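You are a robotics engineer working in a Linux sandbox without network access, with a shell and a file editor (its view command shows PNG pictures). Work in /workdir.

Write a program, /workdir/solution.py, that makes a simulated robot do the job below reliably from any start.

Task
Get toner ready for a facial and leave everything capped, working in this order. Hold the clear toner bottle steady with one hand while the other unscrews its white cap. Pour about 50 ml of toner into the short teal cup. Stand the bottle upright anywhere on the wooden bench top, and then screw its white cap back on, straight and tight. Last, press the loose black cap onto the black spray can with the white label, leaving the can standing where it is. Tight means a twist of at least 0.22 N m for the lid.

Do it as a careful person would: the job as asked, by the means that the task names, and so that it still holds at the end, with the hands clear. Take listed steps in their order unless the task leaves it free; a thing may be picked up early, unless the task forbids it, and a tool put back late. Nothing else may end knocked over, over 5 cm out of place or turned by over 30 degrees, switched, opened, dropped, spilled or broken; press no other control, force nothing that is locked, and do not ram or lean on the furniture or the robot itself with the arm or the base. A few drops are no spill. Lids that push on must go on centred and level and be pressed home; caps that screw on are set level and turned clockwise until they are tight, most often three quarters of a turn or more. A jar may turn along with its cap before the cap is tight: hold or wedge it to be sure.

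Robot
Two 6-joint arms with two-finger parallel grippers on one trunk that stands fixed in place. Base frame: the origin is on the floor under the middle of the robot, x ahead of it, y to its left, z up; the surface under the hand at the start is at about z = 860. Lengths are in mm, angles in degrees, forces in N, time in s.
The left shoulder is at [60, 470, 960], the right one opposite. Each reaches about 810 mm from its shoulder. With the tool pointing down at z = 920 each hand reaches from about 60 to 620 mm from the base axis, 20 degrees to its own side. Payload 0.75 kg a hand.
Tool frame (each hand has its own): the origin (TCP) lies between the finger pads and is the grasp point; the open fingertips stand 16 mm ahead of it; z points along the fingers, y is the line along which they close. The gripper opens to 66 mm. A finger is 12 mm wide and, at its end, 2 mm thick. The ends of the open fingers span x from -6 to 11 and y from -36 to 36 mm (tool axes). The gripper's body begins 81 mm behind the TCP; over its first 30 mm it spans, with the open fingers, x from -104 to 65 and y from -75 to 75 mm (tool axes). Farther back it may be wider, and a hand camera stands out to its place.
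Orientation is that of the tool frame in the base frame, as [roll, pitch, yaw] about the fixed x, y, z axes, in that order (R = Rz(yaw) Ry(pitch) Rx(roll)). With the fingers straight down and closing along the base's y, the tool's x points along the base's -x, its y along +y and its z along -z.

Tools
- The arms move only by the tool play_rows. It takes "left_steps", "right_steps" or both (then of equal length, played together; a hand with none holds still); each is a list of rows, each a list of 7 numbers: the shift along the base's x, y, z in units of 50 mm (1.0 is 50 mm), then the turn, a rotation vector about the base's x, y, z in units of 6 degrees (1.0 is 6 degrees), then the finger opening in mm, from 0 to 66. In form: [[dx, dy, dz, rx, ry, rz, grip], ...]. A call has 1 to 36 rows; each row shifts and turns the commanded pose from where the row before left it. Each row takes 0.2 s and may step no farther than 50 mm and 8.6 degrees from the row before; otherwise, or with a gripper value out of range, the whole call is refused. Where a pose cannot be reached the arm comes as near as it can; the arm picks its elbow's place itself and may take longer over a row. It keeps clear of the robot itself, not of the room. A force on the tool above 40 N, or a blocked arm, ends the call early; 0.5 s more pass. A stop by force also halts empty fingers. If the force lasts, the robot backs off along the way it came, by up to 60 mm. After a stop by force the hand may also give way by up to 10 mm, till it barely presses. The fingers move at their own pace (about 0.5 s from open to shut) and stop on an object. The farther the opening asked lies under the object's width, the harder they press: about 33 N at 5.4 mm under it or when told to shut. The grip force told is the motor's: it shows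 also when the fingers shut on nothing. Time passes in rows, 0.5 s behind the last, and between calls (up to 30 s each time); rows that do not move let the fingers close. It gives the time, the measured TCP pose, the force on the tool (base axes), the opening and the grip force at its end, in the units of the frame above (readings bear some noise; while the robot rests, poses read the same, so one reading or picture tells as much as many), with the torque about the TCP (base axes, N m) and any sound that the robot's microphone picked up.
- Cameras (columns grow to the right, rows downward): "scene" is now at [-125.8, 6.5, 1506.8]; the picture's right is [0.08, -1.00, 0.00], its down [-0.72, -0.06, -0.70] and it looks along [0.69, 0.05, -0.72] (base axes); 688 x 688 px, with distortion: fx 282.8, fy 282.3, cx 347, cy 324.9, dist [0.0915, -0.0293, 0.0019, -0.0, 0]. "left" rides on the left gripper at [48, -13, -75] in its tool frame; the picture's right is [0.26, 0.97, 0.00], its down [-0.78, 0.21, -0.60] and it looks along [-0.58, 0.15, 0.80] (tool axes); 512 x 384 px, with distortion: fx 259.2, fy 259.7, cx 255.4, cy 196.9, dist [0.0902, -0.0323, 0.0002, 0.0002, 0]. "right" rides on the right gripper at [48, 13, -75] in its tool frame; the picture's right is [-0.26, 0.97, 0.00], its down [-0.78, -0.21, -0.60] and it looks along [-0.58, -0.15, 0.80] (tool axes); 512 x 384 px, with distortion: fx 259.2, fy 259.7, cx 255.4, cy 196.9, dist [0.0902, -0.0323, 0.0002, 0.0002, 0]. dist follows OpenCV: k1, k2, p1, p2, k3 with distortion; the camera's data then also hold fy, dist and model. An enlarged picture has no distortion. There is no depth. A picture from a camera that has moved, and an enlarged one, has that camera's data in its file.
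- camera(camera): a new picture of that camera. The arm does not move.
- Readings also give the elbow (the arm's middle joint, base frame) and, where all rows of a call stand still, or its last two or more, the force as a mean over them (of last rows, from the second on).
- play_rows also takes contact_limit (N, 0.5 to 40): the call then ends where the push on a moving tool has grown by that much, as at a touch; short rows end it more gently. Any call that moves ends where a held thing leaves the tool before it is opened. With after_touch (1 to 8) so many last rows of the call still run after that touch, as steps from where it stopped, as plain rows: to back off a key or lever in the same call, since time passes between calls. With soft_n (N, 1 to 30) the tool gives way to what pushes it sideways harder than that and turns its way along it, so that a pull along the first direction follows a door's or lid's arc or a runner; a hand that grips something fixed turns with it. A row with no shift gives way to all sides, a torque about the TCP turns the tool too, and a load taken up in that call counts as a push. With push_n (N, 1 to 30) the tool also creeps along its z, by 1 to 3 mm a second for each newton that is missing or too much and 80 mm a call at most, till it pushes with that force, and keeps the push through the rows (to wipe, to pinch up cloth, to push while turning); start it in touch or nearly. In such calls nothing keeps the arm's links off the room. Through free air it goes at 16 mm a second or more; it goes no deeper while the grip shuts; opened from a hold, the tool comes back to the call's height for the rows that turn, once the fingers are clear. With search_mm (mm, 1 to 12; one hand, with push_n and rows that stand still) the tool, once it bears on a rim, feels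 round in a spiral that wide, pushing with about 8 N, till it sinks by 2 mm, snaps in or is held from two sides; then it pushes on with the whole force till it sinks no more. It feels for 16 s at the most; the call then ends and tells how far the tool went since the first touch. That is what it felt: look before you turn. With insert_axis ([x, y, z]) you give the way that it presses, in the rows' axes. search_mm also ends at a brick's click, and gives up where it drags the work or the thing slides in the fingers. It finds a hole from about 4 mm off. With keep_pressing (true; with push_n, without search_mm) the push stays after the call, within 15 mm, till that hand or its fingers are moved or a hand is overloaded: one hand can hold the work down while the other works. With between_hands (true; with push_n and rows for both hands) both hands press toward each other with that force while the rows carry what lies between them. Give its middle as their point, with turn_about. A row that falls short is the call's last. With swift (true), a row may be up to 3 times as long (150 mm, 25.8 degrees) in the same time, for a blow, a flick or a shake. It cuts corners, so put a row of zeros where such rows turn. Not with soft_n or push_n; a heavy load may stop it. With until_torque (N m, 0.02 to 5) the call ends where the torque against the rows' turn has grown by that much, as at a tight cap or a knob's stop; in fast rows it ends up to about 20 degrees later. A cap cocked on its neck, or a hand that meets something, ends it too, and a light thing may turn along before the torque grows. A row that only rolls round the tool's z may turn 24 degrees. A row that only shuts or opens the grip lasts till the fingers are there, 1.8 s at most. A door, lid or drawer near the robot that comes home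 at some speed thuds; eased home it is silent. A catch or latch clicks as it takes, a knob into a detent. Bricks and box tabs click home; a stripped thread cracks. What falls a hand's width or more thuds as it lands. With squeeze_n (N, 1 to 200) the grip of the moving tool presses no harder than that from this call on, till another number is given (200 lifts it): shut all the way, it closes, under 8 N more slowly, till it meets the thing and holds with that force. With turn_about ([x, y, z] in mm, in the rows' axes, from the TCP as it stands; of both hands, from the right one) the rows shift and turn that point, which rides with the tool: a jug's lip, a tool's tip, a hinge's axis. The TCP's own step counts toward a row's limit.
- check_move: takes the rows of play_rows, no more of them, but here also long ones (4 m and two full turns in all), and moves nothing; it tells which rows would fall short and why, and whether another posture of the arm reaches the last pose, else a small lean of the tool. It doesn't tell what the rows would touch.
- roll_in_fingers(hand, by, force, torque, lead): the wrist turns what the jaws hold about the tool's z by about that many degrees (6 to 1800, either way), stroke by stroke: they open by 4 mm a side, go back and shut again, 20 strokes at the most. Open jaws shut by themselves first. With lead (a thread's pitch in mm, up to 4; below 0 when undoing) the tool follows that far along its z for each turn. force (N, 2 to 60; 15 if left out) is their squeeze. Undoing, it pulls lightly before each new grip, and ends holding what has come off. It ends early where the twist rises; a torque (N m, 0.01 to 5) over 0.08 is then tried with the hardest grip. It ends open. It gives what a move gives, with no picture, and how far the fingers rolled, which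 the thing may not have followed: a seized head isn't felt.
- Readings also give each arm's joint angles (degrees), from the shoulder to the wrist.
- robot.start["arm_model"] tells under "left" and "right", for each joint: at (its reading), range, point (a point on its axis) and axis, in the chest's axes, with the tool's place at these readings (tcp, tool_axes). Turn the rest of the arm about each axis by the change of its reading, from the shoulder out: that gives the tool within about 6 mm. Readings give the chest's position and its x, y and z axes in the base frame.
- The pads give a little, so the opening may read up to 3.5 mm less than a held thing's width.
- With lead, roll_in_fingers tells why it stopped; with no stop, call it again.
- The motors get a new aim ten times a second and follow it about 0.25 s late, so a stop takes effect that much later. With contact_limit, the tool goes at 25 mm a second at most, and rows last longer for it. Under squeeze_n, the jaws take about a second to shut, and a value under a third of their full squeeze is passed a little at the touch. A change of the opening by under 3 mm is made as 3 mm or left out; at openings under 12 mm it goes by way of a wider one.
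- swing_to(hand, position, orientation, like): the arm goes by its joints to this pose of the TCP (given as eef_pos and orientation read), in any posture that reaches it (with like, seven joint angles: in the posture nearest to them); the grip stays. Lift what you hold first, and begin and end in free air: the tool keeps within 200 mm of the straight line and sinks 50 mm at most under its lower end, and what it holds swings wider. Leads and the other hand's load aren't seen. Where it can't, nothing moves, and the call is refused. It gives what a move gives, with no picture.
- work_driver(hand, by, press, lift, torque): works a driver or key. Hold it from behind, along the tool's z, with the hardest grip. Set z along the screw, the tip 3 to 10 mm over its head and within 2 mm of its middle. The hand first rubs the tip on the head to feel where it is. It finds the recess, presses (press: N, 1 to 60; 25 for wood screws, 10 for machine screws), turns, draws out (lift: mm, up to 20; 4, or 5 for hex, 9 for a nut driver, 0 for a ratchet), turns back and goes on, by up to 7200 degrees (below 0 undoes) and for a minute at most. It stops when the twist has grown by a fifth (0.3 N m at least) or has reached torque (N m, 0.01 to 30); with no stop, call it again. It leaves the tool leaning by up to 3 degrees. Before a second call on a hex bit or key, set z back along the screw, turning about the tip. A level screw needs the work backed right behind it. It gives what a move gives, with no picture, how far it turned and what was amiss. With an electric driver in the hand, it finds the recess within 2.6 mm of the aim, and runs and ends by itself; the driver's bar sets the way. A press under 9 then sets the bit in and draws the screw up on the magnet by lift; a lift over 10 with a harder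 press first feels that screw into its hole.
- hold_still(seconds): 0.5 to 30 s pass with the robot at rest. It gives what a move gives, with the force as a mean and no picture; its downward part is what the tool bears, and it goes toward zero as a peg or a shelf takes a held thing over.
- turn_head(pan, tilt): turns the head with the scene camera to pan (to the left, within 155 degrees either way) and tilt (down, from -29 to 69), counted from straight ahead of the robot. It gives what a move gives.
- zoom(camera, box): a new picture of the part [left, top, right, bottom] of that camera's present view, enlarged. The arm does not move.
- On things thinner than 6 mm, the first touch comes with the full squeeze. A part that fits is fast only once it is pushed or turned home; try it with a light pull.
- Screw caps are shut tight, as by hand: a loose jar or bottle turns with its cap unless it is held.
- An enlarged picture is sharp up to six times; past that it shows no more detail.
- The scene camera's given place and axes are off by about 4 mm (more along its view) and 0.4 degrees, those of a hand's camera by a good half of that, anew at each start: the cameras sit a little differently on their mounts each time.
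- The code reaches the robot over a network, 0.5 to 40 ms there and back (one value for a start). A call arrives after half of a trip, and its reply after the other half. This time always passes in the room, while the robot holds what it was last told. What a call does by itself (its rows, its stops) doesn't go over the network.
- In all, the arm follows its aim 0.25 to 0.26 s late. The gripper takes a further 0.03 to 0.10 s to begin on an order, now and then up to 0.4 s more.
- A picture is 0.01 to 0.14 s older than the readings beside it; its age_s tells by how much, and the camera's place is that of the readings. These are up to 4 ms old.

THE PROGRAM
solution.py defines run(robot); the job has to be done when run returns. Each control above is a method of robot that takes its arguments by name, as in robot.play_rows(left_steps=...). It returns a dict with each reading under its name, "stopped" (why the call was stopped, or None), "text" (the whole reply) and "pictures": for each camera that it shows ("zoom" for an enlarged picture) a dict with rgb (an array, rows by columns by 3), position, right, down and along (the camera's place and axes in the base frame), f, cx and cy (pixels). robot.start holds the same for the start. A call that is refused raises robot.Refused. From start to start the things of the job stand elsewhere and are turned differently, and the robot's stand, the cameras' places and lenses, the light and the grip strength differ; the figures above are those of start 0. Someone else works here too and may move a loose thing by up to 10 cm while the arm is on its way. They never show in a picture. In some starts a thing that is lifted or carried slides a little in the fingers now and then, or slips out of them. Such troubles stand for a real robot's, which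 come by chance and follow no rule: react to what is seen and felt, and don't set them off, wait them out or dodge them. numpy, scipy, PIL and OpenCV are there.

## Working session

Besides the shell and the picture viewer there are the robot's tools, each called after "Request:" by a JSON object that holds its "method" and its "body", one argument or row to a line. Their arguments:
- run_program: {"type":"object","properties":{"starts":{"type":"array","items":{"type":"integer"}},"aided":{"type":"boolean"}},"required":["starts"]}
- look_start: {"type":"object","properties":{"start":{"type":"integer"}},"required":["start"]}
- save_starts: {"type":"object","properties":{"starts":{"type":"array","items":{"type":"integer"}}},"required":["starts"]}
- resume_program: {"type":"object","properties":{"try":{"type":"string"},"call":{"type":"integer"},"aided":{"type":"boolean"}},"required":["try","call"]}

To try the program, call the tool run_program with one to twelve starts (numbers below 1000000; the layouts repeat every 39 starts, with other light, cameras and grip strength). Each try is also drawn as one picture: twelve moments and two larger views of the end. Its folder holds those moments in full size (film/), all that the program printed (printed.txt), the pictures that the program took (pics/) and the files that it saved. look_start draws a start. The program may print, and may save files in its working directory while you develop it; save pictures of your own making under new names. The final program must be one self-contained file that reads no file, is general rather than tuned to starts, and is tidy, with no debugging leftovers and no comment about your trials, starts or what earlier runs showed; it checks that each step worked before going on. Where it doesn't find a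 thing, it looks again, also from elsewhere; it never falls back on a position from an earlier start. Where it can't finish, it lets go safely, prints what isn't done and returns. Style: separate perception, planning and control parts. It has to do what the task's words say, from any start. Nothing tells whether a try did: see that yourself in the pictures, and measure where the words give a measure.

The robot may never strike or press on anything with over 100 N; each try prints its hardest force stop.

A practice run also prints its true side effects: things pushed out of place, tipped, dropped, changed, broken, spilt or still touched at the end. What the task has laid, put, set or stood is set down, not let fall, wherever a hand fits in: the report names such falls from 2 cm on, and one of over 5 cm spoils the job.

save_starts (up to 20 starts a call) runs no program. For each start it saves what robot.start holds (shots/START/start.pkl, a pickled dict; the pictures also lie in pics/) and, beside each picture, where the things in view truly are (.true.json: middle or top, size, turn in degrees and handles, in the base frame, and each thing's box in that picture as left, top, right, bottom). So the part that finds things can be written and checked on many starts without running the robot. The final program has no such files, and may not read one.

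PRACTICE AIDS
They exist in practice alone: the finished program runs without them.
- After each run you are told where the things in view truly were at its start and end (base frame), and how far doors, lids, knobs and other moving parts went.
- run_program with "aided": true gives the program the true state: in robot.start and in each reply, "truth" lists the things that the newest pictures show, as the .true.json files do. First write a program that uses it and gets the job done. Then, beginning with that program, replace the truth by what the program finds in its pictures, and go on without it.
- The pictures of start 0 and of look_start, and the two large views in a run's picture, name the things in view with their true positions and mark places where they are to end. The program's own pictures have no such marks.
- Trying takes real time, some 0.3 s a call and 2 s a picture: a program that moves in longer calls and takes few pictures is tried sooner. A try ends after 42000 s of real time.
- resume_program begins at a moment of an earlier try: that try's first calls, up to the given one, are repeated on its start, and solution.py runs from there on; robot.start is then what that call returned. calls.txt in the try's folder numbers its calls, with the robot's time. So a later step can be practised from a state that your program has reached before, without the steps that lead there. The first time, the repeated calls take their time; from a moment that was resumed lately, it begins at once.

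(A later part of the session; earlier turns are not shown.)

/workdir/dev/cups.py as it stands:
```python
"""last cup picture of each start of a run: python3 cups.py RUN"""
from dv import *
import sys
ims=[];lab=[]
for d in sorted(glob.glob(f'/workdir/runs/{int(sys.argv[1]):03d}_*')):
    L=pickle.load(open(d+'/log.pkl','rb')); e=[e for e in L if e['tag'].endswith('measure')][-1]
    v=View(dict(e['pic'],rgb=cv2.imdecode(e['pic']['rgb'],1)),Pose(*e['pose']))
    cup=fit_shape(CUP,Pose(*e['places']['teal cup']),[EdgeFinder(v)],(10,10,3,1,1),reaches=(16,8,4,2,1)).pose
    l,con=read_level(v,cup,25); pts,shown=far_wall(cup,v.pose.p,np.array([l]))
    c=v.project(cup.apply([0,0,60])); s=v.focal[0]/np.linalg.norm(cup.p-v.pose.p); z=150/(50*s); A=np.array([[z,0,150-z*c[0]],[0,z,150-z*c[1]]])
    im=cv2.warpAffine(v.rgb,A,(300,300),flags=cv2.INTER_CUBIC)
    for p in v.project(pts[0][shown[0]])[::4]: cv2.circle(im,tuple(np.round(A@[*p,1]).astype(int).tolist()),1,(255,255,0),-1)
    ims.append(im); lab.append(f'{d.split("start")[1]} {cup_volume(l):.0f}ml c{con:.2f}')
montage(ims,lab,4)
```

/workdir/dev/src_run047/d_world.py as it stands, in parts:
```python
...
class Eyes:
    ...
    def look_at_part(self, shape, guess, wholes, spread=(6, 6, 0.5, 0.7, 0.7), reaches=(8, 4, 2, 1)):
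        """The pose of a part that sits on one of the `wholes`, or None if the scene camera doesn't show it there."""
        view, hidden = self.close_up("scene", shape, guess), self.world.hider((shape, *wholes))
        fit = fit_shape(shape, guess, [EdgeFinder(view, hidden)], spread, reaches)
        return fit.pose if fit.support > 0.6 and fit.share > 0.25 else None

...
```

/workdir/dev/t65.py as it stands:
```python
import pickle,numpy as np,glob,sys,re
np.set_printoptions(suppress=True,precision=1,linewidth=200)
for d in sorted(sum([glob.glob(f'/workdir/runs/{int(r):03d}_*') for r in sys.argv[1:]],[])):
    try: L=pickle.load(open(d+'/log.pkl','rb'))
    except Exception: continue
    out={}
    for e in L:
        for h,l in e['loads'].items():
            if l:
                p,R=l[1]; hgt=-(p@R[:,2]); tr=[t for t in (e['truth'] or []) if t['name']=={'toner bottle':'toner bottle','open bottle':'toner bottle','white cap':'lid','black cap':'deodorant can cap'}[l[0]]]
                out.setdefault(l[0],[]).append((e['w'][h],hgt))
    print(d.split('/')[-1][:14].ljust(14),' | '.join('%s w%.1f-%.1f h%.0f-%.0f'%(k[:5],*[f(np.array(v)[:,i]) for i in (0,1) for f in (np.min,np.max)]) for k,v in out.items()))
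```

Request:
{"method": "run_program", "body": {
  "starts": [2055,2056,2057,2058,2059,2060,2061,2062,2063,2064,2065,2066]
}}

```text
start 2055: the program ran to its end; ended at 504 s after 462 calls; force stops 0; side effects: none; picture: runs/047_start2055/film.png
truly, at the start (base frame, mm): toner bottle middle [396.0, 188.0, 929.0], turned 152.0 degrees; mixing cup middle [383.0, 299.0, 895.0], turned -158.0 degrees; deodorant can middle [456.0, 62.0, 921.0], turned -72.0 degrees; lid middle [396.0, 188.0, 992.0], turned 152.0 degrees; deodorant can cap middle [380.0, -100.0, 884.0], turned -90.0 degrees; measuring jug middle [596.0, 223.0, 920.0], turned -80.0 degrees; battery middle [650.0, 333.0, 885.0], turned -90.0 degrees; battery middle [650.0, 365.0, 885.0], turned -90.0 degrees; battery middle [650.0, 301.0, 885.0], turned -90.0 degrees; battery middle [650.0, 269.0, 885.0], turned -90.0 degrees; battery tester switch middle [662.0, 432.0, 884.0], turned to -7.0 degrees (shut -7.0, open 7.0); wax spatula middle [600.0, -65.0, 861.0], turned -94.0 degrees; rinsing beaker middle [610.0, 80.0, 910.0], turned -90.0 degrees; blush brush middle [639.0, -145.0, 874.0], turned -85.0 degrees; battery tester middle [690.0, 450.0, 876.0], turned -90.0 degrees
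truly, at the end (base frame, mm): toner bottle middle [291.0, -56.0, 929.0], turned 60.0 degrees; mixing cup middle [383.0, 299.0, 895.0], turned -158.0 degrees; deodorant can middle [454.0, 61.0, 921.0], turned -73.0 degrees; cleaning sponge middle [545.0, -630.0, 877.0]
truly, parts that move: battery tester switch turns from -7 (shut) to 7 (open) degrees: -7 at the start, -7 to -7 on the way, -7 at the end; battery tester bay spring contact slides from 0 (shut) to 3 (open) mm: -0 at the start, -0 to -0 on the way, -0 at the end; wax warmer dial turns from 0 (shut) to 180 (open) degrees: 0 at the start, 0 to 0 on the way, 0 at the end; electric toothbrush button slides from 0 (shut) to 3 (open) mm: -0 at the start, -0 to -0 on the way, -0 at the end; right bench top drawer slides from 0 (shut) to 343 (open) mm: 0 at the start, 0 to 0 on the way, 0 at the end; right bench second drawer slides from 0 (shut) to 343 (open) mm: 0 at the start, 0 to 0 on the way, 0 at the end; battery charger switch turns from -7 (shut) to 7 (open) degrees: -7 at the start, -7 to -7 on the way, -7 at the end
Done: about 49 ml of toner are in the cup, and bottle and can are capped.

start 2056: the program ran to its end; ended at 630 s after 609 calls; force stops 0; side effects: none; picture: runs/047_start2056/film.png
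truly, at the start (base frame, mm): toner bottle middle [333.0, 244.0, 929.0], turned 161.0 degrees; mixing cup middle [519.0, 396.0, 895.0], turned -173.0 degrees; deodorant can middle [492.0, -140.0, 921.0], turned -101.0 degrees; lid middle [333.0, 244.0, 992.0], turned 161.0 degrees; measuring jug middle [596.0, 173.0, 920.0], turned -80.0 degrees; rinsing beaker middle [610.0, 30.0, 910.0], turned -90.0 degrees; deodorant can cap middle [380.0, -150.0, 884.0], turned -90.0 degrees; cleaning sponge middle [545.0, -680.0, 877.0]; battery middle [650.0, 219.0, 885.0], turned -90.0 degrees; battery middle [650.0, 251.0, 885.0], turned -90.0 degrees; battery middle [650.0, 283.0, 885.0], turned -90.0 degrees; face cloth middle [633.0, -442.0, 863.0], its own corners [[526.0, -345.0, 865.0], [534.0, -542.0, 863.0], [733.0, -535.0, 863.0], [725.0, -338.0, 864.0]], 100% lying open; right bench top drawer middle [438.0, -530.0, 736.0], slid to 0.0 (shut 0.0, open 343.0)
truly, at the end (base frame, mm): toner bottle middle [311.0, -60.0, 929.0], turned 136.0 degrees; mixing cup middle [519.0, 396.0, 895.0], turned -173.0 degrees; deodorant can middle [491.0, -142.0, 921.0], turned -102.0 degrees; cleaning sponge middle [545.0, -680.0, 877.0]
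truly, parts that move: right bench top drawer slides from 0 (shut) to 343 (open) mm: 0 at the start, 0 to 0 on the way, 0 at the end; battery tester bay spring contact slides from 0 (shut) to 3 (open) mm: -0 at the start, -0 to -0 on the way, -0 at the end; battery tester switch turns from -7 (shut) to 7 (open) degrees: -7 at the start, -7 to -7 on the way, -7 at the end; electric toothbrush button slides from 0 (shut) to 3 (open) mm: -0 at the start, -0 to -0 on the way, -0 at the end; wax warmer dial turns from 0 (shut) to 180 (open) degrees: 0 at the start, 0 to 0 on the way, 0 at the end; right bench second drawer slides from 0 (shut) to 343 (open) mm: 0 at the start, 0 to 0 on the way, 0 at the end; ultraviolet steriliser start button slides from 0 (shut) to 3 (open) mm: -0 at the start, -0 to -0 on the way, -0 at the end; battery charger switch turns from -7 (shut) to 7 (open) degrees: -7 at the start, -7 to -7 on the way, -7 at the end
Done: about 50 ml of toner are in the cup, and bottle and can are capped.

start 2057: the program ran to its end; ended at 471 s after 440 calls; force stops 0; side effects: none; picture: runs/047_start2057/film.png
truly, at the start (base frame, mm): toner bottle middle [371.0, 163.0, 929.0], turned -52.0 degrees; mixing cup middle [557.0, 372.0, 895.0], turned 163.0 degrees; deodorant can middle [466.0, -96.0, 921.0], turned -2.0 degrees; lid middle [371.0, 163.0, 992.0], turned -52.0 degrees; measuring jug middle [596.0, 173.0, 920.0], turned -80.0 degrees; rinsing beaker middle [610.0, 30.0, 910.0], turned -90.0 degrees; deodorant can cap middle [380.0, -150.0, 884.0], turned -90.0 degrees; battery middle [650.0, 219.0, 885.0], turned -90.0 degrees; cleaning sponge middle [545.0, -680.0, 877.0]; battery middle [650.0, 251.0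, 885.0], turned -90.0 degrees; battery middle [650.0, 283.0, 885.0], turned -90.0 degrees; face cloth middle [633.0, -442.0, 863.0], its own corners [[526.0, -345.0, 865.0], [534.0, -542.0, 863.0], [733.0, -535.0, 863.0], [725.0, -338.0, 864.0]], 100% lying open; battery middle [650.0, 315.0, 885.0], turned -90.0 degrees; right bench top drawer middle [438.0, -530.0, 736.0], slid to 0.0 (shut 0.0, open 343.0)
truly, at the end (base frame, mm): toner bottle middle [314.0, -62.0, 929.0], turned -58.0 degrees; mixing cup middle [557.0, 372.0, 895.0], turned 163.0 degrees; deodorant can middle [468.0, -97.0, 921.0], turned -3.0 degrees; cleaning sponge middle [545.0, -680.0, 877.0]
truly, parts that move: right bench top drawer slides from 0 (shut) to 343 (open) mm: 0 at the start, 0 to 0 on the way, 0 at the end; battery tester bay spring contact slides from 0 (shut) to 3 (open) mm: -0 at the start, -0 to -0 on the way, -0 at the end; battery tester switch turns from -7 (shut) to 7 (open) degrees: -7 at the start, -7 to -7 on the way, -7 at the end; wax warmer dial turns from 0 (shut) to 180 (open) degrees: 0 at the start, 0 to 0 on the way, 0 at the end; electric toothbrush button slides from 0 (shut) to 3 (open) mm: -0 at the start, -0 to -0 on the way, -0 at the end; right bench second drawer slides from 0 (shut) to 343 (open) mm: 0 at the start, 0 to 0 on the way, 0 at the end; battery charger switch turns from -7 (shut) to 7 (open) degrees: -7 at the start, -7 to -7 on the way, -7 at the end; ultraviolet steriliser start button slides from 0 (shut) to 3 (open) mm: -0 at the start, -0 to -0 on the way, -0 at the end
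Done: about 52 ml of toner are in the cup, and bottle and can are capped.

start 2058: the program ran to its end; ended at 456 s after 429 calls; force stops 0; side effects: none; picture: runs/047_start2058/film.png
truly, at the start (base frame, mm): toner bottle middle [325.0, -2.0, 929.0], turned -14.0 degrees; mixing cup middle [459.0, 471.0, 895.0], turned 101.0 degrees; care bench top top [660.0, 120.0, 860.0], turned -90.0 degrees; deodorant can middle [443.0, -38.0, 921.0], turned -92.0 degrees; lid middle [325.0, -2.0, 992.0], turned -14.0 degrees; deodorant can cap middle [380.0, -150.0, 884.0], turned -90.0 degrees; measuring jug middle [596.0, 173.0, 920.0], turned -80.0 degrees; rinsing beaker middle [610.0, 30.0, 910.0], turned -90.0 degrees; wax spatula middle [600.0, -115.0, 861.0], turned -94.0 degrees
truly, at the end (base frame, mm): toner bottle middle [289.0, -63.0, 929.0], turned -15.0 degrees; mixing cup middle [459.0, 471.0, 895.0], turned 101.0 degrees; deodorant can middle [444.0, -39.0, 921.0], turned -94.0 degrees; cleaning sponge middle [545.0, -680.0, 877.0]
truly, parts that move: battery tester bay spring contact slides from 0 (shut) to 3 (open) mm: -0 at the start, -0 to -0 on the way, -0 at the end; battery tester switch turns from -7 (shut) to 7 (open) degrees: -7 at the start, -7 to -7 on the way, -7 at the end; wax warmer dial turns from 0 (shut) to 180 (open) degrees: 0 at the start, 0 to 0 on the way, 0 at the end; electric toothbrush head turns from 0 (shut) to 360 (open) degrees: -0 at the start, -0 to -0 on the way, -0 at the end; electric toothbrush button slides from 0 (shut) to 3 (open) mm: -0 at the start, -0 to -0 on the way, -0 at the end; right bench top drawer slides from 0 (shut) to 343 (open) mm: 0 at the start,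 0 to 0 on the way, 0 at the end; right bench second drawer slides from 0 (shut) to 343 (open) mm: 0 at the start, 0 to 0 on the way, 0 at the end; ultraviolet steriliser start button slides from 0 (shut) to 3 (open) mm: -0 at the start, -0 to -0 on the way, -0 at the end
Done: about 49 ml of toner are in the cup, and bottle and can are capped.

start 2059: the program ran to its end; ended at 495 s after 460 calls; force stops 0; side effects: none; picture: runs/047_start2059/film.png
truly, at the start (base frame, mm): toner bottle middle [471.0, 191.0, 929.0], turned -2.0 degrees; mixing cup middle [520.0, 457.0, 895.0], turned -94.0 degrees; deodorant can middle [318.0, 15.0, 921.0], turned -87.0 degrees; lid middle [471.0, 191.0, 992.0], turned -2.0 degrees; measuring jug middle [596.0, 223.0, 920.0], turned -80.0 degrees; cleaning sponge middle [545.0, -630.0, 877.0]; battery middle [650.0, 269.0, 885.0], turned -90.0 degrees; battery middle [650.0, 301.0, 885.0], turned -90.0 degrees; rinsing beaker middle [610.0, 80.0, 910.0], turned -90.0 degrees; battery middle [650.0, 333.0, 885.0], turned -90.0 degrees; battery middle [650.0, 365.0, 885.0], turned -90.0 degrees; right bench top drawer middle [438.0, -480.0, 736.0], slid to 0.0 (shut 0.0, open 343.0)
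truly, at the end (base frame, mm): toner bottle middle [299.0, -176.0, 929.0], turned -24.0 degrees; mixing cup middle [520.0, 457.0, 895.0], turned -94.0 degrees; deodorant can middle [320.0, 15.0, 921.0], turned -88.0 degrees; lid middle [299.0, -176.0, 993.0], turned -129.0 degrees; cleaning sponge middle [545.0, -630.0, 877.0]
truly, parts that move: right bench top drawer slides from 0 (shut) to 343 (open) mm: 0 at the start, 0 to 0 on the way, 0 at the end; battery tester switch turns from -7 (shut) to 7 (open) degrees: -7 at the start, -7 to -7 on the way, -7 at the end; battery tester bay spring contact slides from 0 (shut) to 3 (open) mm: -0 at the start, -0 to -0 on the way, -0 at the end; wax warmer dial turns from 0 (shut) to 180 (open) degrees: 0 at the start, 0 to 0 on the way, 0 at the end; electric toothbrush button slides from 0 (shut) to 3 (open) mm: -0 at the start, -0 to -0 on the way, -0 at the end; brush washer button button slides from 0 (shut) to 3 (open) mm: -0 at the start, -0 to -0 on the way, -0 at the end; right bench second drawer slides from 0 (shut) to 343 (open) mm: 0 at the start, 0 to 0 on the way, 0 at the end; ultraviolet steriliser start button slides from 0 (shut) to 3 (open) mm: -0 at the start, -0 to -0 on the way, -0 at the end
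Done: about 49 ml of toner are in the cup, and bottle and can are capped.

start 2060: the program ran to its end; ended at 488 s after 460 calls; force stops 0; side effects: none; picture: runs/047_start2060/film.png
truly, at the start (base frame, mm): toner bottle middle [338.0, 190.0, 929.0], turned 73.0 degrees; mixing cup middle [523.0, 435.0, 895.0], turned -36.0 degrees; deodorant can middle [460.0, -145.0, 921.0], turned 171.0 degrees; lid middle [338.0, 190.0, 992.0], turned 73.0 degrees; measuring jug middle [596.0, 173.0, 920.0], turned -80.0 degrees; deodorant can cap middle [380.0, -150.0, 884.0], turned -90.0 degrees; cleaning sponge middle [545.0, -680.0, 877.0]; face cloth middle [633.0, -442.0, 863.0], its own corners [[526.0, -345.0, 865.0], [534.0, -542.0, 863.0], [733.0, -535.0, 863.0], [725.0, -338.0, 864.0]], 100% lying open; rinsing beaker middle [610.0, 30.0, 910.0], turned -90.0 degrees; right bench top drawer middle [438.0, -530.0, 736.0], slid to 0.0 (shut 0.0, open 343.0); battery middle [650.0, 219.0, 885.0], turned -90.0 degrees
truly, at the end (base frame, mm): toner bottle middle [308.0, -61.0, 929.0], turned 18.0 degrees; mixing cup middle [523.0, 435.0, 895.0], turned -36.0 degrees; deodorant can middle [461.0, -145.0, 921.0], turned 170.0 degrees; cleaning sponge middle [545.0, -680.0, 877.0]
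truly, parts that move: right bench top drawer slides from 0 (shut) to 343 (open) mm: 0 at the start, 0 to 0 on the way, 0 at the end; battery tester bay spring contact slides from 0 (shut) to 3 (open) mm: -0 at the start, -0 to -0 on the way, -0 at the end; battery tester switch turns from -7 (shut) to 7 (open) degrees: -7 at the start, -7 to -7 on the way, -7 at the end; wax warmer dial turns from 0 (shut) to 180 (open) degrees: 0 at the start, 0 to 0 on the way, 0 at the end; electric toothbrush button slides from 0 (shut) to 3 (open) mm: -0 at the start, -0 to -0 on the way, -0 at the end; right bench second drawer slides from 0 (shut) to 343 (open) mm: 0 at the start, 0 to 0 on the way, 0 at the end; ultraviolet steriliser start button slides from 0 (shut) to 3 (open) mm: -0 at the start, -0 to -0 on the way, -0 at the end; left bench top drawer slides from 0 (shut) to 343 (open) mm: 0 at the start, 0 to 0 on the way, 0 at the end
Done: about 49 ml of toner are in the cup, and bottle and can are capped.

start 2061: the program ran to its end; ended at 497 s after 465 calls; force stops 0; side effects: none; picture: runs/047_start2061/film.png
truly, at the start (base frame, mm): toner bottle middle [277.0, 138.0, 929.0], turned 137.0 degrees; mixing cup middle [423.0, 197.0, 895.0], turned 98.0 degrees; deodorant can middle [296.0, -42.0, 921.0], turned -8.0 degrees; lid middle [277.0, 138.0, 992.0], turned 137.0 degrees; measuring jug middle [596.0, 173.0, 920.0], turned -80.0 degrees; rinsing beaker middle [610.0, 30.0, 910.0], turned -90.0 degrees; deodorant can cap middle [380.0, -150.0, 884.0], turned -90.0 degrees; cleaning sponge middle [545.0, -680.0, 877.0]; battery middle [650.0, 219.0, 885.0], turned -90.0 degrees; battery middle [650.0, 283.0, 885.0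], turned -90.0 degrees; face cloth middle [633.0, -442.0, 863.0], its own corners [[526.0, -345.0, 865.0], [534.0, -542.0, 863.0], [733.0, -535.0, 863.0], [725.0, -338.0, 864.0]], 100% lying open; right bench top drawer middle [438.0, -530.0, 736.0], slid to 0.0 (shut 0.0, open 343.0)
truly, at the end (base frame, mm): toner bottle middle [293.0, -157.0, 929.0], turned 170.0 degrees; mixing cup middle [423.0, 197.0, 895.0], turned 98.0 degrees; deodorant can middle [296.0, -42.0, 921.0], turned -8.0 degrees; cleaning sponge middle [545.0, -680.0, 877.0]; lid middle [293.0, -157.0, 993.0], turned 2.0 degrees
truly, parts that move: right bench top drawer slides from 0 (shut) to 343 (open) mm: 0 at the start, 0 to 0 on the way, 0 at the end; battery tester bay spring contact slides from 0 (shut) to 3 (open) mm: -0 at the start, -0 to -0 on the way, -0 at the end; battery tester switch turns from -7 (shut) to 7 (open) degrees: -7 at the start, -7 to -7 on the way, -7 at the end; electric toothbrush button slides from 0 (shut) to 3 (open) mm: -0 at the start, -0 to -0 on the way, -0 at the end; wax warmer dial turns from 0 (shut) to 180 (open) degrees: 0 at the start, 0 to 0 on the way, 0 at the end; right bench second drawer slides from 0 (shut) to 343 (open) mm: 0 at the start, 0 to 0 on the way, 0 at the end; battery charger switch turns from -7 (shut) to 7 (open) degrees: -7 at the start, -7 to -7 on the way, -7 at the end
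Done: about 50 ml of toner are in the cup, and bottle and can are capped.

start 2062: the program ran to its end; ended at 500 s after 492 calls; force stops 0; side effects: none; picture: runs/047_start2062/film.png
truly, at the start (base frame, mm): toner bottle middle [404.0, 76.0, 929.0], turned -68.0 degrees; mixing cup middle [413.0, 370.0, 895.0], turned 16.0 degrees; deodorant can middle [304.0, -155.0, 921.0], turned -129.0 degrees; lid middle [404.0, 76.0, 992.0], turned -68.0 degrees; deodorant can cap middle [380.0, -150.0, 884.0], turned -90.0 degrees; measuring jug middle [596.0, 173.0, 920.0], turned -80.0 degrees; rinsing beaker middle [610.0, 30.0, 910.0], turned -90.0 degrees; wax spatula middle [600.0, -115.0, 861.0], turned -94.0 degrees
truly, at the end (base frame, mm): toner bottle middle [304.0, -66.0, 929.0], turned -102.0 degrees; mixing cup middle [413.0, 370.0, 895.0], turned 16.0 degrees; deodorant can middle [303.0, -155.0, 921.0], turned -129.0 degrees; cleaning sponge middle [545.0, -680.0, 877.0]; deodorant can cap middle [303.0, -155.0, 975.0], turned 177.0 degrees
truly, parts that move: battery tester bay spring contact slides from 0 (shut) to 3 (open) mm: -0 at the start, -0 to -0 on the way, -0 at the end; battery tester switch turns from -7 (shut) to 7 (open) degrees: -7 at the start, -7 to -7 on the way, -7 at the end; wax warmer dial turns from 0 (shut) to 180 (open) degrees: 0 at the start, 0 to 0 on the way, 0 at the end; electric toothbrush button slides from 0 (shut) to 3 (open) mm: -0 at the start, -0 to -0 on the way, -0 at the end; right bench top drawer slides from 0 (shut) to 343 (open) mm: 0 at the start, 0 to 0 on the way, 0 at the end; right bench second drawer slides from 0 (shut) to 343 (open) mm: 0 at the start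, 0 to 0 on the way, 0 at the end; ultraviolet steriliser start button slides from 0 (shut) to 3 (open) mm: -0 at the start, -0 to -0 on the way, -0 at the end; left bench top drawer slides from 0 (shut) to 343 (open) mm: 0 at the start, 0 to 0 on the way, 0 at the end
Done: about 50 ml of toner are in the cup, and bottle and can are capped.

start 2063: the program ran to its end; ended at 477 s after 453 calls; force stops 0; side effects: none; picture: runs/047_start2063/film.png
truly, at the start (base frame, mm): toner bottle middle [327.0, 189.0, 929.0], turned -155.0 degrees; mixing cup middle [531.0, 325.0, 895.0], turned -157.0 degrees; deodorant can middle [499.0, -20.0, 921.0], turned 1.0 degrees; lid middle [327.0, 189.0, 992.0], turned -155.0 degrees; deodorant can cap middle [430.0, -150.0, 884.0], turned -90.0 degrees; measuring jug middle [646.0, 173.0, 920.0], turned -80.0 degrees
truly, at the end (base frame, mm): toner bottle middle [337.0, -80.0, 929.0], turned 145.0 degrees; mixing cup middle [531.0, 325.0, 895.0], turned -157.0 degrees; deodorant can middle [499.0, -23.0, 921.0], turned 1.0 degrees
truly, parts that move: battery tester bay spring contact slides from 0 (shut) to 3 (open) mm: -0 at the start, -0 to -0 on the way, -0 at the end; battery tester switch turns from -7 (shut) to 7 (open) degrees: -7 at the start, -7 to -7 on the way, -7 at the end; right bench top drawer slides from 0 (shut) to 343 (open) mm: 0 at the start, 0 to 0 on the way, 0 at the end; right bench second drawer slides from 0 (shut) to 343 (open) mm: 0 at the start, 0 to 0 on the way, 0 at the end; ultraviolet steriliser start button slides from 0 (shut) to 3 (open) mm: -0 at the start, -0 to -0 on the way, -0 at the end; battery charger switch turns from -7 (shut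) to 7 (open) degrees: -7 at the start, -7 to -7 on the way, -7 at the end; battery charger left bay spring contact slides from 0 (shut) to 3 (open) mm: -0 at the start, -0 to -0 on the way, -0 at the end; electric toothbrush button slides from 0 (shut) to 3 (open) mm: -0 at the start, -0 to -0 on the way, -0 at the end
Done: about 52 ml of toner are in the cup, and bottle and can are capped.

start 2064: the program ran to its end; ended at 652 s after 663 calls; force stops 0; side effects: none; picture: runs/047_start2064/film.png
truly, at the start (base frame, mm): toner bottle middle [283.0, 87.0, 929.0], turned 71.0 degrees; mixing cup middle [477.0, 336.0, 895.0], turned -7.0 degrees; care bench top top [660.0, 70.0, 860.0], turned -90.0 degrees; deodorant can middle [442.0, -65.0, 921.0], turned -120.0 degrees; lid middle [283.0, 87.0, 992.0], turned 71.0 degrees; deodorant can cap middle [380.0, -200.0, 884.0], turned -90.0 degrees; measuring jug middle [596.0, 123.0, 920.0], turned -80.0 degrees; rinsing beaker middle [610.0, -20.0, 910.0], turned -90.0 degrees; wax spatula middle [600.0, -165.0, 861.0], turned -94.0 degrees
truly, at the end (base frame, mm): toner bottle middle [313.0, -58.0, 929.0], turned 47.0 degrees; mixing cup middle [477.0, 336.0, 895.0], turned -7.0 degrees; deodorant can middle [440.0, -66.0, 921.0], turned -119.0 degrees; cleaning sponge middle [545.0, -730.0, 877.0]; open tin of wood wax middle [540.0, 735.0, 871.0], turned -90.0 degrees
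truly, parts that move: battery tester bay spring contact slides from 0 (shut) to 3 (open) mm: -0 at the start, -0 to -0 on the way, -0 at the end; battery tester switch turns from -7 (shut) to 7 (open) degrees: -7 at the start, -7 to -7 on the way, -7 at the end; right bench top drawer slides from 0 (shut) to 343 (open) mm: 0 at the start, 0 to 0 on the way, 0 at the end; wax warmer dial turns from 0 (shut) to 180 (open) degrees: 0 at the start, 0 to 0 on the way, 0 at the end; brush washer button button slides from 0 (shut) to 3 (open) mm: -0 at the start, -0 to -0 on the way, -0 at the end; ultraviolet steriliser start button slides from 0 (shut) to 3 (open) mm: -0 at the start, -0 to -0 on the way, -0 at the end; battery charger switch turns from -7 (shut) to 7 (open) degrees: -7 at the start, -7 to -7 on the way, -7 at the end; left bench top drawer slides from 0 (shut) to 343 (open) mm: 0 at the start, 0 to 0 on the way, 0 at the end
recap: the white cap does not go onto the neck
Done: about 50 ml of toner are in the cup, and bottle and can are capped.

start 2065: the program ran to its end; ended at 476 s after 457 calls; force stops 0; side effects: none; picture: runs/047_start2065/film.png
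truly, at the start (base frame, mm): toner bottle middle [366.0, 170.0, 929.0], turned 79.0 degrees; mixing cup middle [538.0, 336.0, 895.0], turned 47.0 degrees; care bench top top [660.0, 70.0, 860.0], turned -90.0 degrees; deodorant can middle [549.0, -102.0, 921.0], turned 122.0 degrees; lid middle [366.0, 170.0, 992.0], turned 79.0 degrees; deodorant can cap middle [380.0, -200.0, 884.0], turned -90.0 degrees; measuring jug middle [596.0, 123.0, 920.0], turned -80.0 degrees; rinsing beaker middle [610.0, -20.0, 910.0], turned -90.0 degrees; wax spatula middle [600.0, -165.0, 861.0], turned -94.0 degrees; battery middle [650.0, 201.0, 885.0], turned -90.0 degrees; battery middle [650.0, 169.0, 885.0], turned -90.0 degrees; battery middle [650.0, 233.0, 885.0], turned -90.0 degrees; battery middle [650.0, 265.0, 885.0], turned -90.0 degrees
truly, at the end (base frame, mm): toner bottle middle [307.0, -83.0, 929.0], turned 45.0 degrees; mixing cup middle [538.0, 336.0, 895.0], turned 47.0 degrees; deodorant can middle [550.0, -103.0, 921.0], turned 123.0 degrees
truly, parts that move: battery tester bay spring contact slides from 0 (shut) to 3 (open) mm: -0 at the start, -0 to -0 on the way, -0 at the end; battery tester switch turns from -7 (shut) to 7 (open) degrees: -7 at the start, -7 to -7 on the way, -7 at the end; electric toothbrush button slides from 0 (shut) to 3 (open) mm: -0 at the start, -0 to -0 on the way, -0 at the end; right bench top drawer slides from 0 (shut) to 343 (open) mm: 0 at the start, 0 to 0 on the way, 0 at the end; wax warmer dial turns from 0 (shut) to 180 (open) degrees: 0 at the start, 0 to 0 on the way, 0 at the end; right bench second drawer slides from 0 (shut) to 343 (open) mm: 0 at the start, 0 to 0 on the way, 0 at the end; ultraviolet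 steriliser start button slides from 0 (shut) to 3 (open) mm: -0 at the start, -0 to -0 on the way, -0 at the end; battery charger switch turns from -7 (shut) to 7 (open) degrees: -7 at the start, -7 to -7 on the way, -7 at the end
Done: about 49 ml of toner are in the cup, and bottle and can are capped.

start 2066: the program ran to its end; ended at 463 s after 439 calls; force stops 0; side effects: none; picture: runs/047_start2066/film.png
truly, at the start (base frame, mm): toner bottle middle [454.0, 33.0, 929.0], turned 162.0 degrees; mixing cup middle [430.0, 251.0, 895.0], turned -127.0 degrees; deodorant can middle [377.0, -26.0, 921.0], turned 119.0 degrees; lid middle [454.0, 33.0, 992.0], turned 162.0 degrees; deodorant can cap middle [380.0, -200.0, 884.0], turned -90.0 degrees; measuring jug middle [596.0, 123.0, 920.0], turned -80.0 degrees; rinsing beaker middle [610.0, -20.0, 910.0], turned -90.0 degrees; wax spatula middle [600.0, -165.0, 861.0], turned -94.0 degrees
truly, at the end (base frame, mm): toner bottle middle [286.0, -57.0, 929.0], turned 136.0 degrees; mixing cup middle [430.0, 251.0, 895.0], turned -127.0 degrees; deodorant can middle [378.0, -27.0, 921.0], turned 119.0 degrees
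truly, parts that move: battery tester bay spring contact slides from 0 (shut) to 3 (open) mm: -0 at the start, -0 to -0 on the way, -0 at the end; battery tester switch turns from -7 (shut) to 7 (open) degrees: -7 at the start, -7 to -7 on the way, -7 at the end; electric toothbrush head turns from 0 (shut) to 360 (open) degrees: -0 at the start, -0 to -0 on the way, -0 at the end; right bench top drawer slides from 0 (shut) to 343 (open) mm: 0 at the start, 0 to 0 on the way, 0 at the end; wax warmer dial turns from 0 (shut) to 180 (open) degrees: 0 at the start, 0 to 0 on the way, 0 at the end; electric toothbrush button slides from 0 (shut) to 3 (open) mm: -0 at the start, -0 to -0 on the way, -0 at the end; right bench second drawer slides from 0 (shut) to 343 (open) mm: 0 at the start, 0 to 0 on the way, 0 at the end; battery charger switch turns from -7 (shut) to 7 (open) degrees: -7 at the start, -7 to -7 on the way, -7 at the end
Done: about 49 ml of toner are in the cup, and bottle and can are capped.
```

```bash
cd /workdir/dev; python3 sm.py 47 | sed -E 's/seat( [0-9]+){18,}/seat (many)/' | cut -c1-200; python3 t65.py 47 | cut -c1-140; for d in ../runs/047_*; do echo -n "$(basename $d | cut -c10-):$(grep -c "look_at_part(bottle's collar" $d/dbg.txt) "; done; python3 cups.py 47
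```

```text
2055 ml 48.58 tilt (83, 87) seat (many) tw 0.30 0.36 0.37 strokes 1 finds 0 snap 1 lid ? cap ? end 462 503.3 
2056 ml 50.15 tilt (90, 94) seat 132 132 132 126 126 126 tw 0.26 0.37 0.45 strokes 1 finds 0 snap 1 lid ? cap ? end 609 630.1 
2057 ml 51.74 tilt (85, 87) seat 132 132 132 126 126 126 tw 0.32 0.37 0.47 strokes 1 finds 0 snap 1 lid ? cap ? end 440 471.1 
2058 ml 49.37 tilt (88, 91) seat 130 130 130 125 125 125 tw 0.25 0.37 0.37 strokes 1 finds 0 snap 1 lid ? cap ? end 429 456.1 
2059 ml 49.37 tilt (89, 92) seat 137 137 137 137 137 137 133 133 125 125 125 tw 0.24 0.36 0.36 strokes 1 finds 0 snap 1 lid ? cap ? end 460 495.1 
2060 ml 48.58 tilt (88, 92) seat 137 137 137 137 137 137 137 137 137 137 131 131 131 126 126 126 tw 0.27 0.37 0.40 strokes 1 finds 0 snap 1 lid ? cap ? end 460 487.6 
2061 ml 49.89 tilt (89, 93) seat 131 131 131 125 125 125 tw 0.30 0.35 0.40 strokes 1 finds 0 snap 1 lid ? cap ? end 465 497.1 
2062 ml 50.15 tilt (87, 94) seat 136 136 136 136 136 138 138 138 138 138 127 127 127 126 126 126 tw 0.32 0.36 0.42 strokes 1 finds 0 snap 1 lid ? cap ? end 492 499.8 
2063 ml 52.26 tilt (85, 90) seat 134 134 134 125 125 125 tw 0.26 0.36 0.36 strokes 1 finds 0 snap 1 lid ? cap ? end 453 476.8 
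2064 ml 49.63 tilt (87, 93) seat (many) tw 0.28 0.39 0.44 strokes 1 finds 0 snap 1 lid ? cap ? end 663 652.1 
       EXC seat_lid Trouble('the white cap does not go onto the neck')
2065 ml 48.84 tilt (85, 91) seat 137 135 134 126 126 126 tw 0.27 0.36 0.39 strokes 1 finds 0 snap 1 lid ? cap ? end 457 475.9 
2066 ml 49.37 tilt (85, 90) seat 136 136 136 136 136 129 129 129 126 126 126 tw 0.30 0.36 0.39 strokes 1 finds 0 snap 1 lid ? cap ? end 439 463.0 
047_start2055  toner w46.7-47.3 h66-67 | open  w46.5-46.7 h65-70 | white w28.3-28.3 h19-20 | black w42.8-42.8 h34-35
047_start2056  toner w46.0-47.1 h67-68 | open  w46.2-46.7 h65-68 | white w27.8-27.8 h18-20 | black w42.6-42.8 h34-35
047_start2057  toner w46.3-47.0 h64-67 | open  w45.2-46.4 h67-72 | white w27.9-27.9 h19-22 | black w42.7-42.8 h33-34
047_start2058  toner w46.2-47.1 h71-73 | open  w45.9-46.5 h67-77 | white w28.2-28.5 h20-23 | black w42.2-42.5 h32-33
047_start2059  toner w46.6-47.6 h64-67 | open  w46.2-46.6 h65-69 | white w27.9-27.9 h20-22 | black w42.8-42.8 h31-32
047_start2060  toner w46.9-47.5 h64-66 | open  w46.2-46.9 h64-65 | white w28.1-28.1 h20-22 | black w42.2-42.6 h33-33
047_start2061  toner w47.6-47.6 h64-67 | open  w47.4-47.6 h64-68 | white w27.8-28.1 h20-21 | black w42.1-42.6 h32-33
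047_start2062  toner w46.8-47.6 h67-68 | open  w46.3-46.9 h64-69 | white w28.4-28.5 h20-23 | black w42.2-42.9 h34-34
047_start2063  toner w47.5-47.5 h65-66 | open  w46.6-47.5 h66-77 | white w28.3-28.3 h20-24 | black w42.4-42.4 h32-33
047_start2064  toner w46.8-47.6 h65-67 | open  w44.2-47.3 h63-94 | white w28.0-29.4 h18-31 | black w42.6-42.6 h33-34
047_start2065  toner w46.5-47.2 h66-69 | open  w46.2-46.9 h66-74 | white w28.1-28.1 h19-20 | black w42.6-42.6 h33-34
047_start2066  toner w46.4-47.0 h67-71 | open  w45.2-46.4 h64-69 | white w28.4-28.4 h19-22 | black w42.0-42.0 h34-34
2055:5 2056:2 2057:2 2058:2 2059:3 2060:4 2061:2 2062:4 2063:2 2064:12 2065:2 2066:3 
```

View /workdir/dev/v.png

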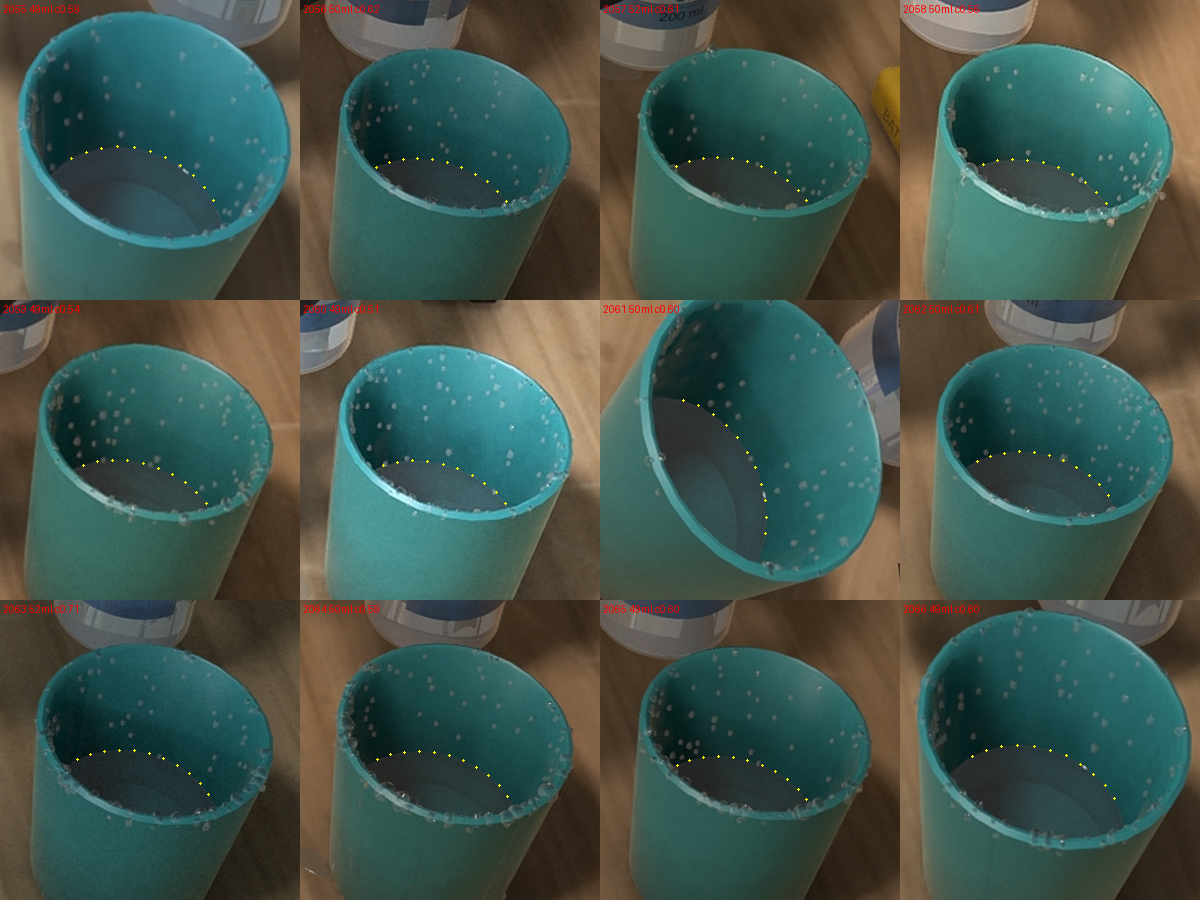

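```bash
cd /workdir/dev; grep -n "start_lid()\|check_grip(right\|collar\|EXC\|close(right\|tighten(\|check_grip(left" ../runs/047_start2064/dbg.txt | sed 's/  */ /g; s/trueNone//; s/,(toner bottle,open bottle))//' | cut -c1-130 | sed -n 1,60p; grep "lid_height" ../runs/047_start2064/dbg.txt | awk '{printf "%s ", $4}'
```

```text
20: L37 check_grip(left,(scene)) -> None grip[61.9 -0.3 20.2] tilt0.1 mid[283.6 87.1 96. ]  
23: L40 check_grip(left,(scene)) -> None grip[62.1 -0.3 20.9] tilt0.1 mid[317.9 -58.9 98. ]  
36: L51 close(right,white cap) -> None right [319.4 -59. 145. ] F[10.6 16.5 2.9] w28.3 ff32.8 
37: L51 close(right,white cap) -> None right [318.7 -59.3 144.1] F[-11.1 -17.8 -2. ] w28.3 ff33.3 
38: L51 close(right,white cap) -> None right [319.2 -59.2 145.8] F[4.8 7.9 0.2] w28.3 ff32.9 
41: L52 check_grip(right,(scene)) -> None grip[ 0.1 -0.1 17.9] tilt0.2 mid[319.6 -59.1 176.9]  
44: L55 check_grip(right,(scene)) -> None grip[ 0. -0.1 18.2] tilt0.3 mid[ 517. -199.7 36.9]  
49: L58 check_grip(left,(scene)) -> None grip[66.2 -0.8 10.8] tilt0.6 mid[319.9 -57.7 95.5]  
61: L69 check_grip(left,(scene,right)) -> None grip[89.6 -0.3 30.2] tilt13.6 mid[508.9 430.1 69.9]  
62: L70 check_grip(left,(scene,right)) -> None grip[88. -0.1 33.5] tilt34.9 mid[493.5 392.5 102. ]  
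172: L125 check_grip(left,(scene)) -> None grip[91.1 0.5 29.2] tilt1.8 mid[316.7 -55.6 97.9]  
183: [306 L133 t322] start_lid()
188: L137 close(right,white cap) -> None right [ 518.1 -199.8 24. ] F[-9. -5.5 0.4] w28.6 ff33.2 
190: L138 check_grip(right,(scene)) -> None grip[ 0.7 -0. 23.7] tilt0.3 mid[ 517.6 -199.9 36.7]  
192: L139 look_at_part(bottle's collar,[317.8 -58. 119. ] -> [317.8 -58.1 119. ]  
194: L143 check_grip(right,(scene,right)) -> None grip[ 0.1 -0. 24. ] tilt2.2 mid[317.7 -58.9 166. ]  
195: L144 look_at_part(bottle's collar,[318. -57.9 119. ] -> [318.1 -58. 119. ]  
196: L145 check_grip(right) -> None grip[ 0.2 -0. 24. ] tilt0.3 mid[318.2 -58.3 151.7]  
204: L146 look_at_part(bottle's collar,[317.9 -57.8 119. ] -> [318.2 -58. 119. ]  
205: L147 check_grip(right) -> None grip[ 1.2 -0.6 27. ] tilt0.5 mid[319.4 -58.2 151.2]  
215: L148 look_at_part(bottle's collar,[317.8 -58. 119. ] -> [317.5 -58.2 119. ]  
216: L149 check_grip(right) -> None grip[-2. 0.3 26.9] tilt0.2 mid[315.1 -56.5 154. ]  
223: L150 look_at_part(bottle's collar,[317.7 -57.9 119. ] -> [317.8 -58.1 119. ]  
224: L151 check_grip(right) -> None grip[-2.1 0.3 26.9] tilt0.1 mid[317.5 -57.7 153. ]  
231: L152 look_at_part(bottle's collar,[317.9 -57.9 119. ] -> [317.9 -58.1 119. ]  
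232: L153 check_grip(right) -> None grip[-2.3 0.5 26.9] tilt0.2 mid[317.1 -58.1 153.8]  
242: L154 look_at_part(bottle's collar,[318.4 -57.8 119. ] -> [319.2 -58.3 119. ]  
243: L155 check_grip(right) -> None grip[-2.3 0.2 26.9] tilt0.3 mid[317.4 -57.7 152.1]  
251: L156 look_at_part(bottle's collar,[318.4 -57.3 119. ] -> [318.3 -57.7 119. ]  
252: L157 check_grip(right) -> None grip[-1.3 -0.6 29.8] tilt0.3 mid[321.2 -57.5 152.3]  
260: L158 look_at_part(bottle's collar,[318.5 -57.2 119. ] -> [318.2 -57.9 119. ]  
261: L159 check_grip(right) -> None grip[-0.2 -0.7 30.8] tilt0.4 mid[319.5 -57.7 152.7]  
269: L160 look_at_part(bottle's collar,[318.5 -57.2 119. ] -> [318.2 -57.9 119. ]  
270: L161 check_grip(right) -> None grip[-0.5 -0.6 30.2] tilt0.2 mid[317.9 -58. 154. ]  
278: EXC seat_lid Trouble('the white cap does not go onto the neck')
279: EXC start_lid Trouble('the white cap does not go onto the neck')
280: EXC recap Trouble('the white cap does not go onto the neck')
282: L162 check_grip(right,(scene)) -> None grip[-0.3 -0.5 30.3] tilt1.1 mid[319.7 -59.4 147.1]  
285: L165 check_grip(right,(scene)) -> None grip[-0.7 -0.5 30.5] tilt0.3 mid[ 319.3 -319.9 38. ]  
299: [522 L173 t503] start_lid()
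304: L177 close(right,white cap) -> None right [ 320.7 -321.4 20.5] F[ 3.2 -0.7 9.2] w28.0 ff32.9 
306: L178 check_grip(right,(scene)) -> None grip[ 0.9 -0. 19.1] tilt0.1 mid[ 319.9 -321.4 37.9]  
308: L179 look_at_part(bottle's collar,[317.3 -57.9 119. ] -> [317.3 -57.6 119. ]  
310: L183 check_grip(right,(scene,right)) -> None grip[ 1.2 0.2 20.5] tilt1.0 mid[319.6 -58.1 163.1]  
311: L184 look_at_part(bottle's collar,[317.3 -57.8 119. ] -> [317.5 -57.6 119. ]  
312: L185 check_grip(right) -> None grip[ 2.2 0.4 20.5] tilt0.2 mid[318.4 -56.7 150.6]  
319: [566 L185 t550] tighten([314.4 -59.8 143.5])
320: L185 close(right,white cap) -> None right [315.2 -57.8 140.1] F[-4.8 -8.5 -1. ] w28.0 ff32.7 
334: L185 close(right,white cap) -> None right [316.4 -59.6 146.3] F[ 0.3 0.1 -0.1] w28.6 ff33.3 
337: L185 tighten([314.4 -59.8 143.5]) -> 159.00 
350: L193 close(right,black cap) -> None right [ 382.2 -198.6 33.7] F[ 8.6 11. -1. ] w42.6 ff32.9 
140.92 140.94 140.94 140.94 140.94 130.15 130.15 130.15 130.22 130.36 130.37 130.37 141.87 141.89 141.89 141.89 141.65 141.68 141.69 141.69 131.03 131.03 131.03 130.18 130.18 130.13 130.13 141.26 141.06 140.86 140.86 140.86 138.98 139.02 139.02 139.02 139.02 137.52 137.42 137.42 137.42 137.42 138.15 138.09 138.11 138.11 138.11 130.98 130.98 130.98 126.62 126.62 126.62 
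```

```bash
cd /workdir/dev; grep "^ *\[" ../runs/047_start2056/dbg.txt | sed 's/  */ /g' | cut -c1-70 | tr '\n' ';' | cut -c1-2200; echo; grep "measure(" ../runs/047_start2056/dbg.txt | awk '{printf "%s@%s ", $4,$6}' | sed 's/tilt//g' | cut -c1-1800
```

```text
 [0 L0 t0] survey(); [70 L30 t95] uncap(); [70 L30 t95] steady_bottle(); [72 L32 t95] take(toner bottle,.); [80 L36 t114] lift(left); [82 L37 t116] set_down(left,.); [87 L40 t126] release(left,66.00); [93 L44 t129] take(toner bottle,.); [110 L48 t145] unscrew(); [138 L51 t186] lift(right,16.30); [140 L52 t187] set_down(right,.); [145 L54 t197] release(right,46); [151 L56 t204] pour(); [151 L56 t204] lift(left); [153 L57 t206] aim_pour(); [174 L70 t239] run_toner(pour az-9 side1 h[160, 151, 167, 141, 127, 9; [286 L125 t301] recap(); [286 L125 t301] steady_bottle(); [286 L125 t301] set_down(left,.); [293 L128 t317] release(left,66.00); [299 L132 t321] take(open bottle,.); [316 L136 t334] start_lid(); [316 L136 t334] take(white cap,.); [324 L140 t341] lift(right); [326 L141 t343] seat_lid(); [352 L148 t374] tighten([313.5 -62.3 143.5]); [367 L148 t389] cap_can(); [367 L148 t389] let_go(); [367 L148 t389] release(right,46.30); [372 L148 t401] release(left,66.00); [376 L148 t409] fetch_cap(); [380 L152 t409] take(black cap,.); [388 L156 t418] lift(right); [390 L157 t419] fit_cap(right); [399 L163 t426] press_cap(right,[ 495.9 -139.6],37.30); [426 L163 t454] lift(right,4); [428 L164 t455] press_cap(right,[ 498.4 -139.6],37.30); [457 L164 t484] lift(right,4); [459 L165 t484] press_cap(right,[ 493.4 -139.6],37.30); [485 L165 t510] lift(right,4); [487 L166 t510] press_cap(right,[ 497.1 -137.4],37.30); [516 L166 t539] lift(right,4); [518 L167 t539] press_cap(right,[ 497.1 -141.8],37.30); [547 L167 t568] lift(right,4); [549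 L168 t569] press_cap(right,[ 494.7 -137.4],37.30); [578 L168 t598] lift(right,4); [580 L169 t598] press_cap(right,[ 494.7 -141.8],37.30); [602 L169 t620] release(right,58); [604 L169 t623] let_go();

0.00@0.3 0.00@0.3 0.00@57.7 0.00@59.1 0.00@59.6 0.00@60.7 0.00@61.5 0.00@62.8 0.00@63.9 0.00@64.8 0.00@65.9 0.00@66.9 0.00@67.7 0.00@68.8 0.00@69.7 0.00@70.9 0.00@71.7 0.00@72.9 0.00@73.6 0.00@75.0 0.00@75.7 0.00@77.0 0.00@77.6 0.00@78.9 0.00@80.1 0.00@80.6 0.00@81.8 0.00@82.7 0.00@83.6 0.00@84.7 0.00@85.5 0.00@86.7 0.00@87.8 0.00@88.7 13.56@89.6 16.67@89.6 22.00@89.6 20.30@89.1 24.95@89.1 24.70@89.4 24.45@89.8 25.93@90.8 26.43@91.5 30.91@92.3 36.96@92.4 34.43@91.5 37.98@91.7 41.82@92.3 42.34@91.9 42.60@91.6 42.34@92.0 42.86@92.5 43.63@93.1 45.45@93.4 46.49@93.5 47.79@93.5 50.15@0.2 
```

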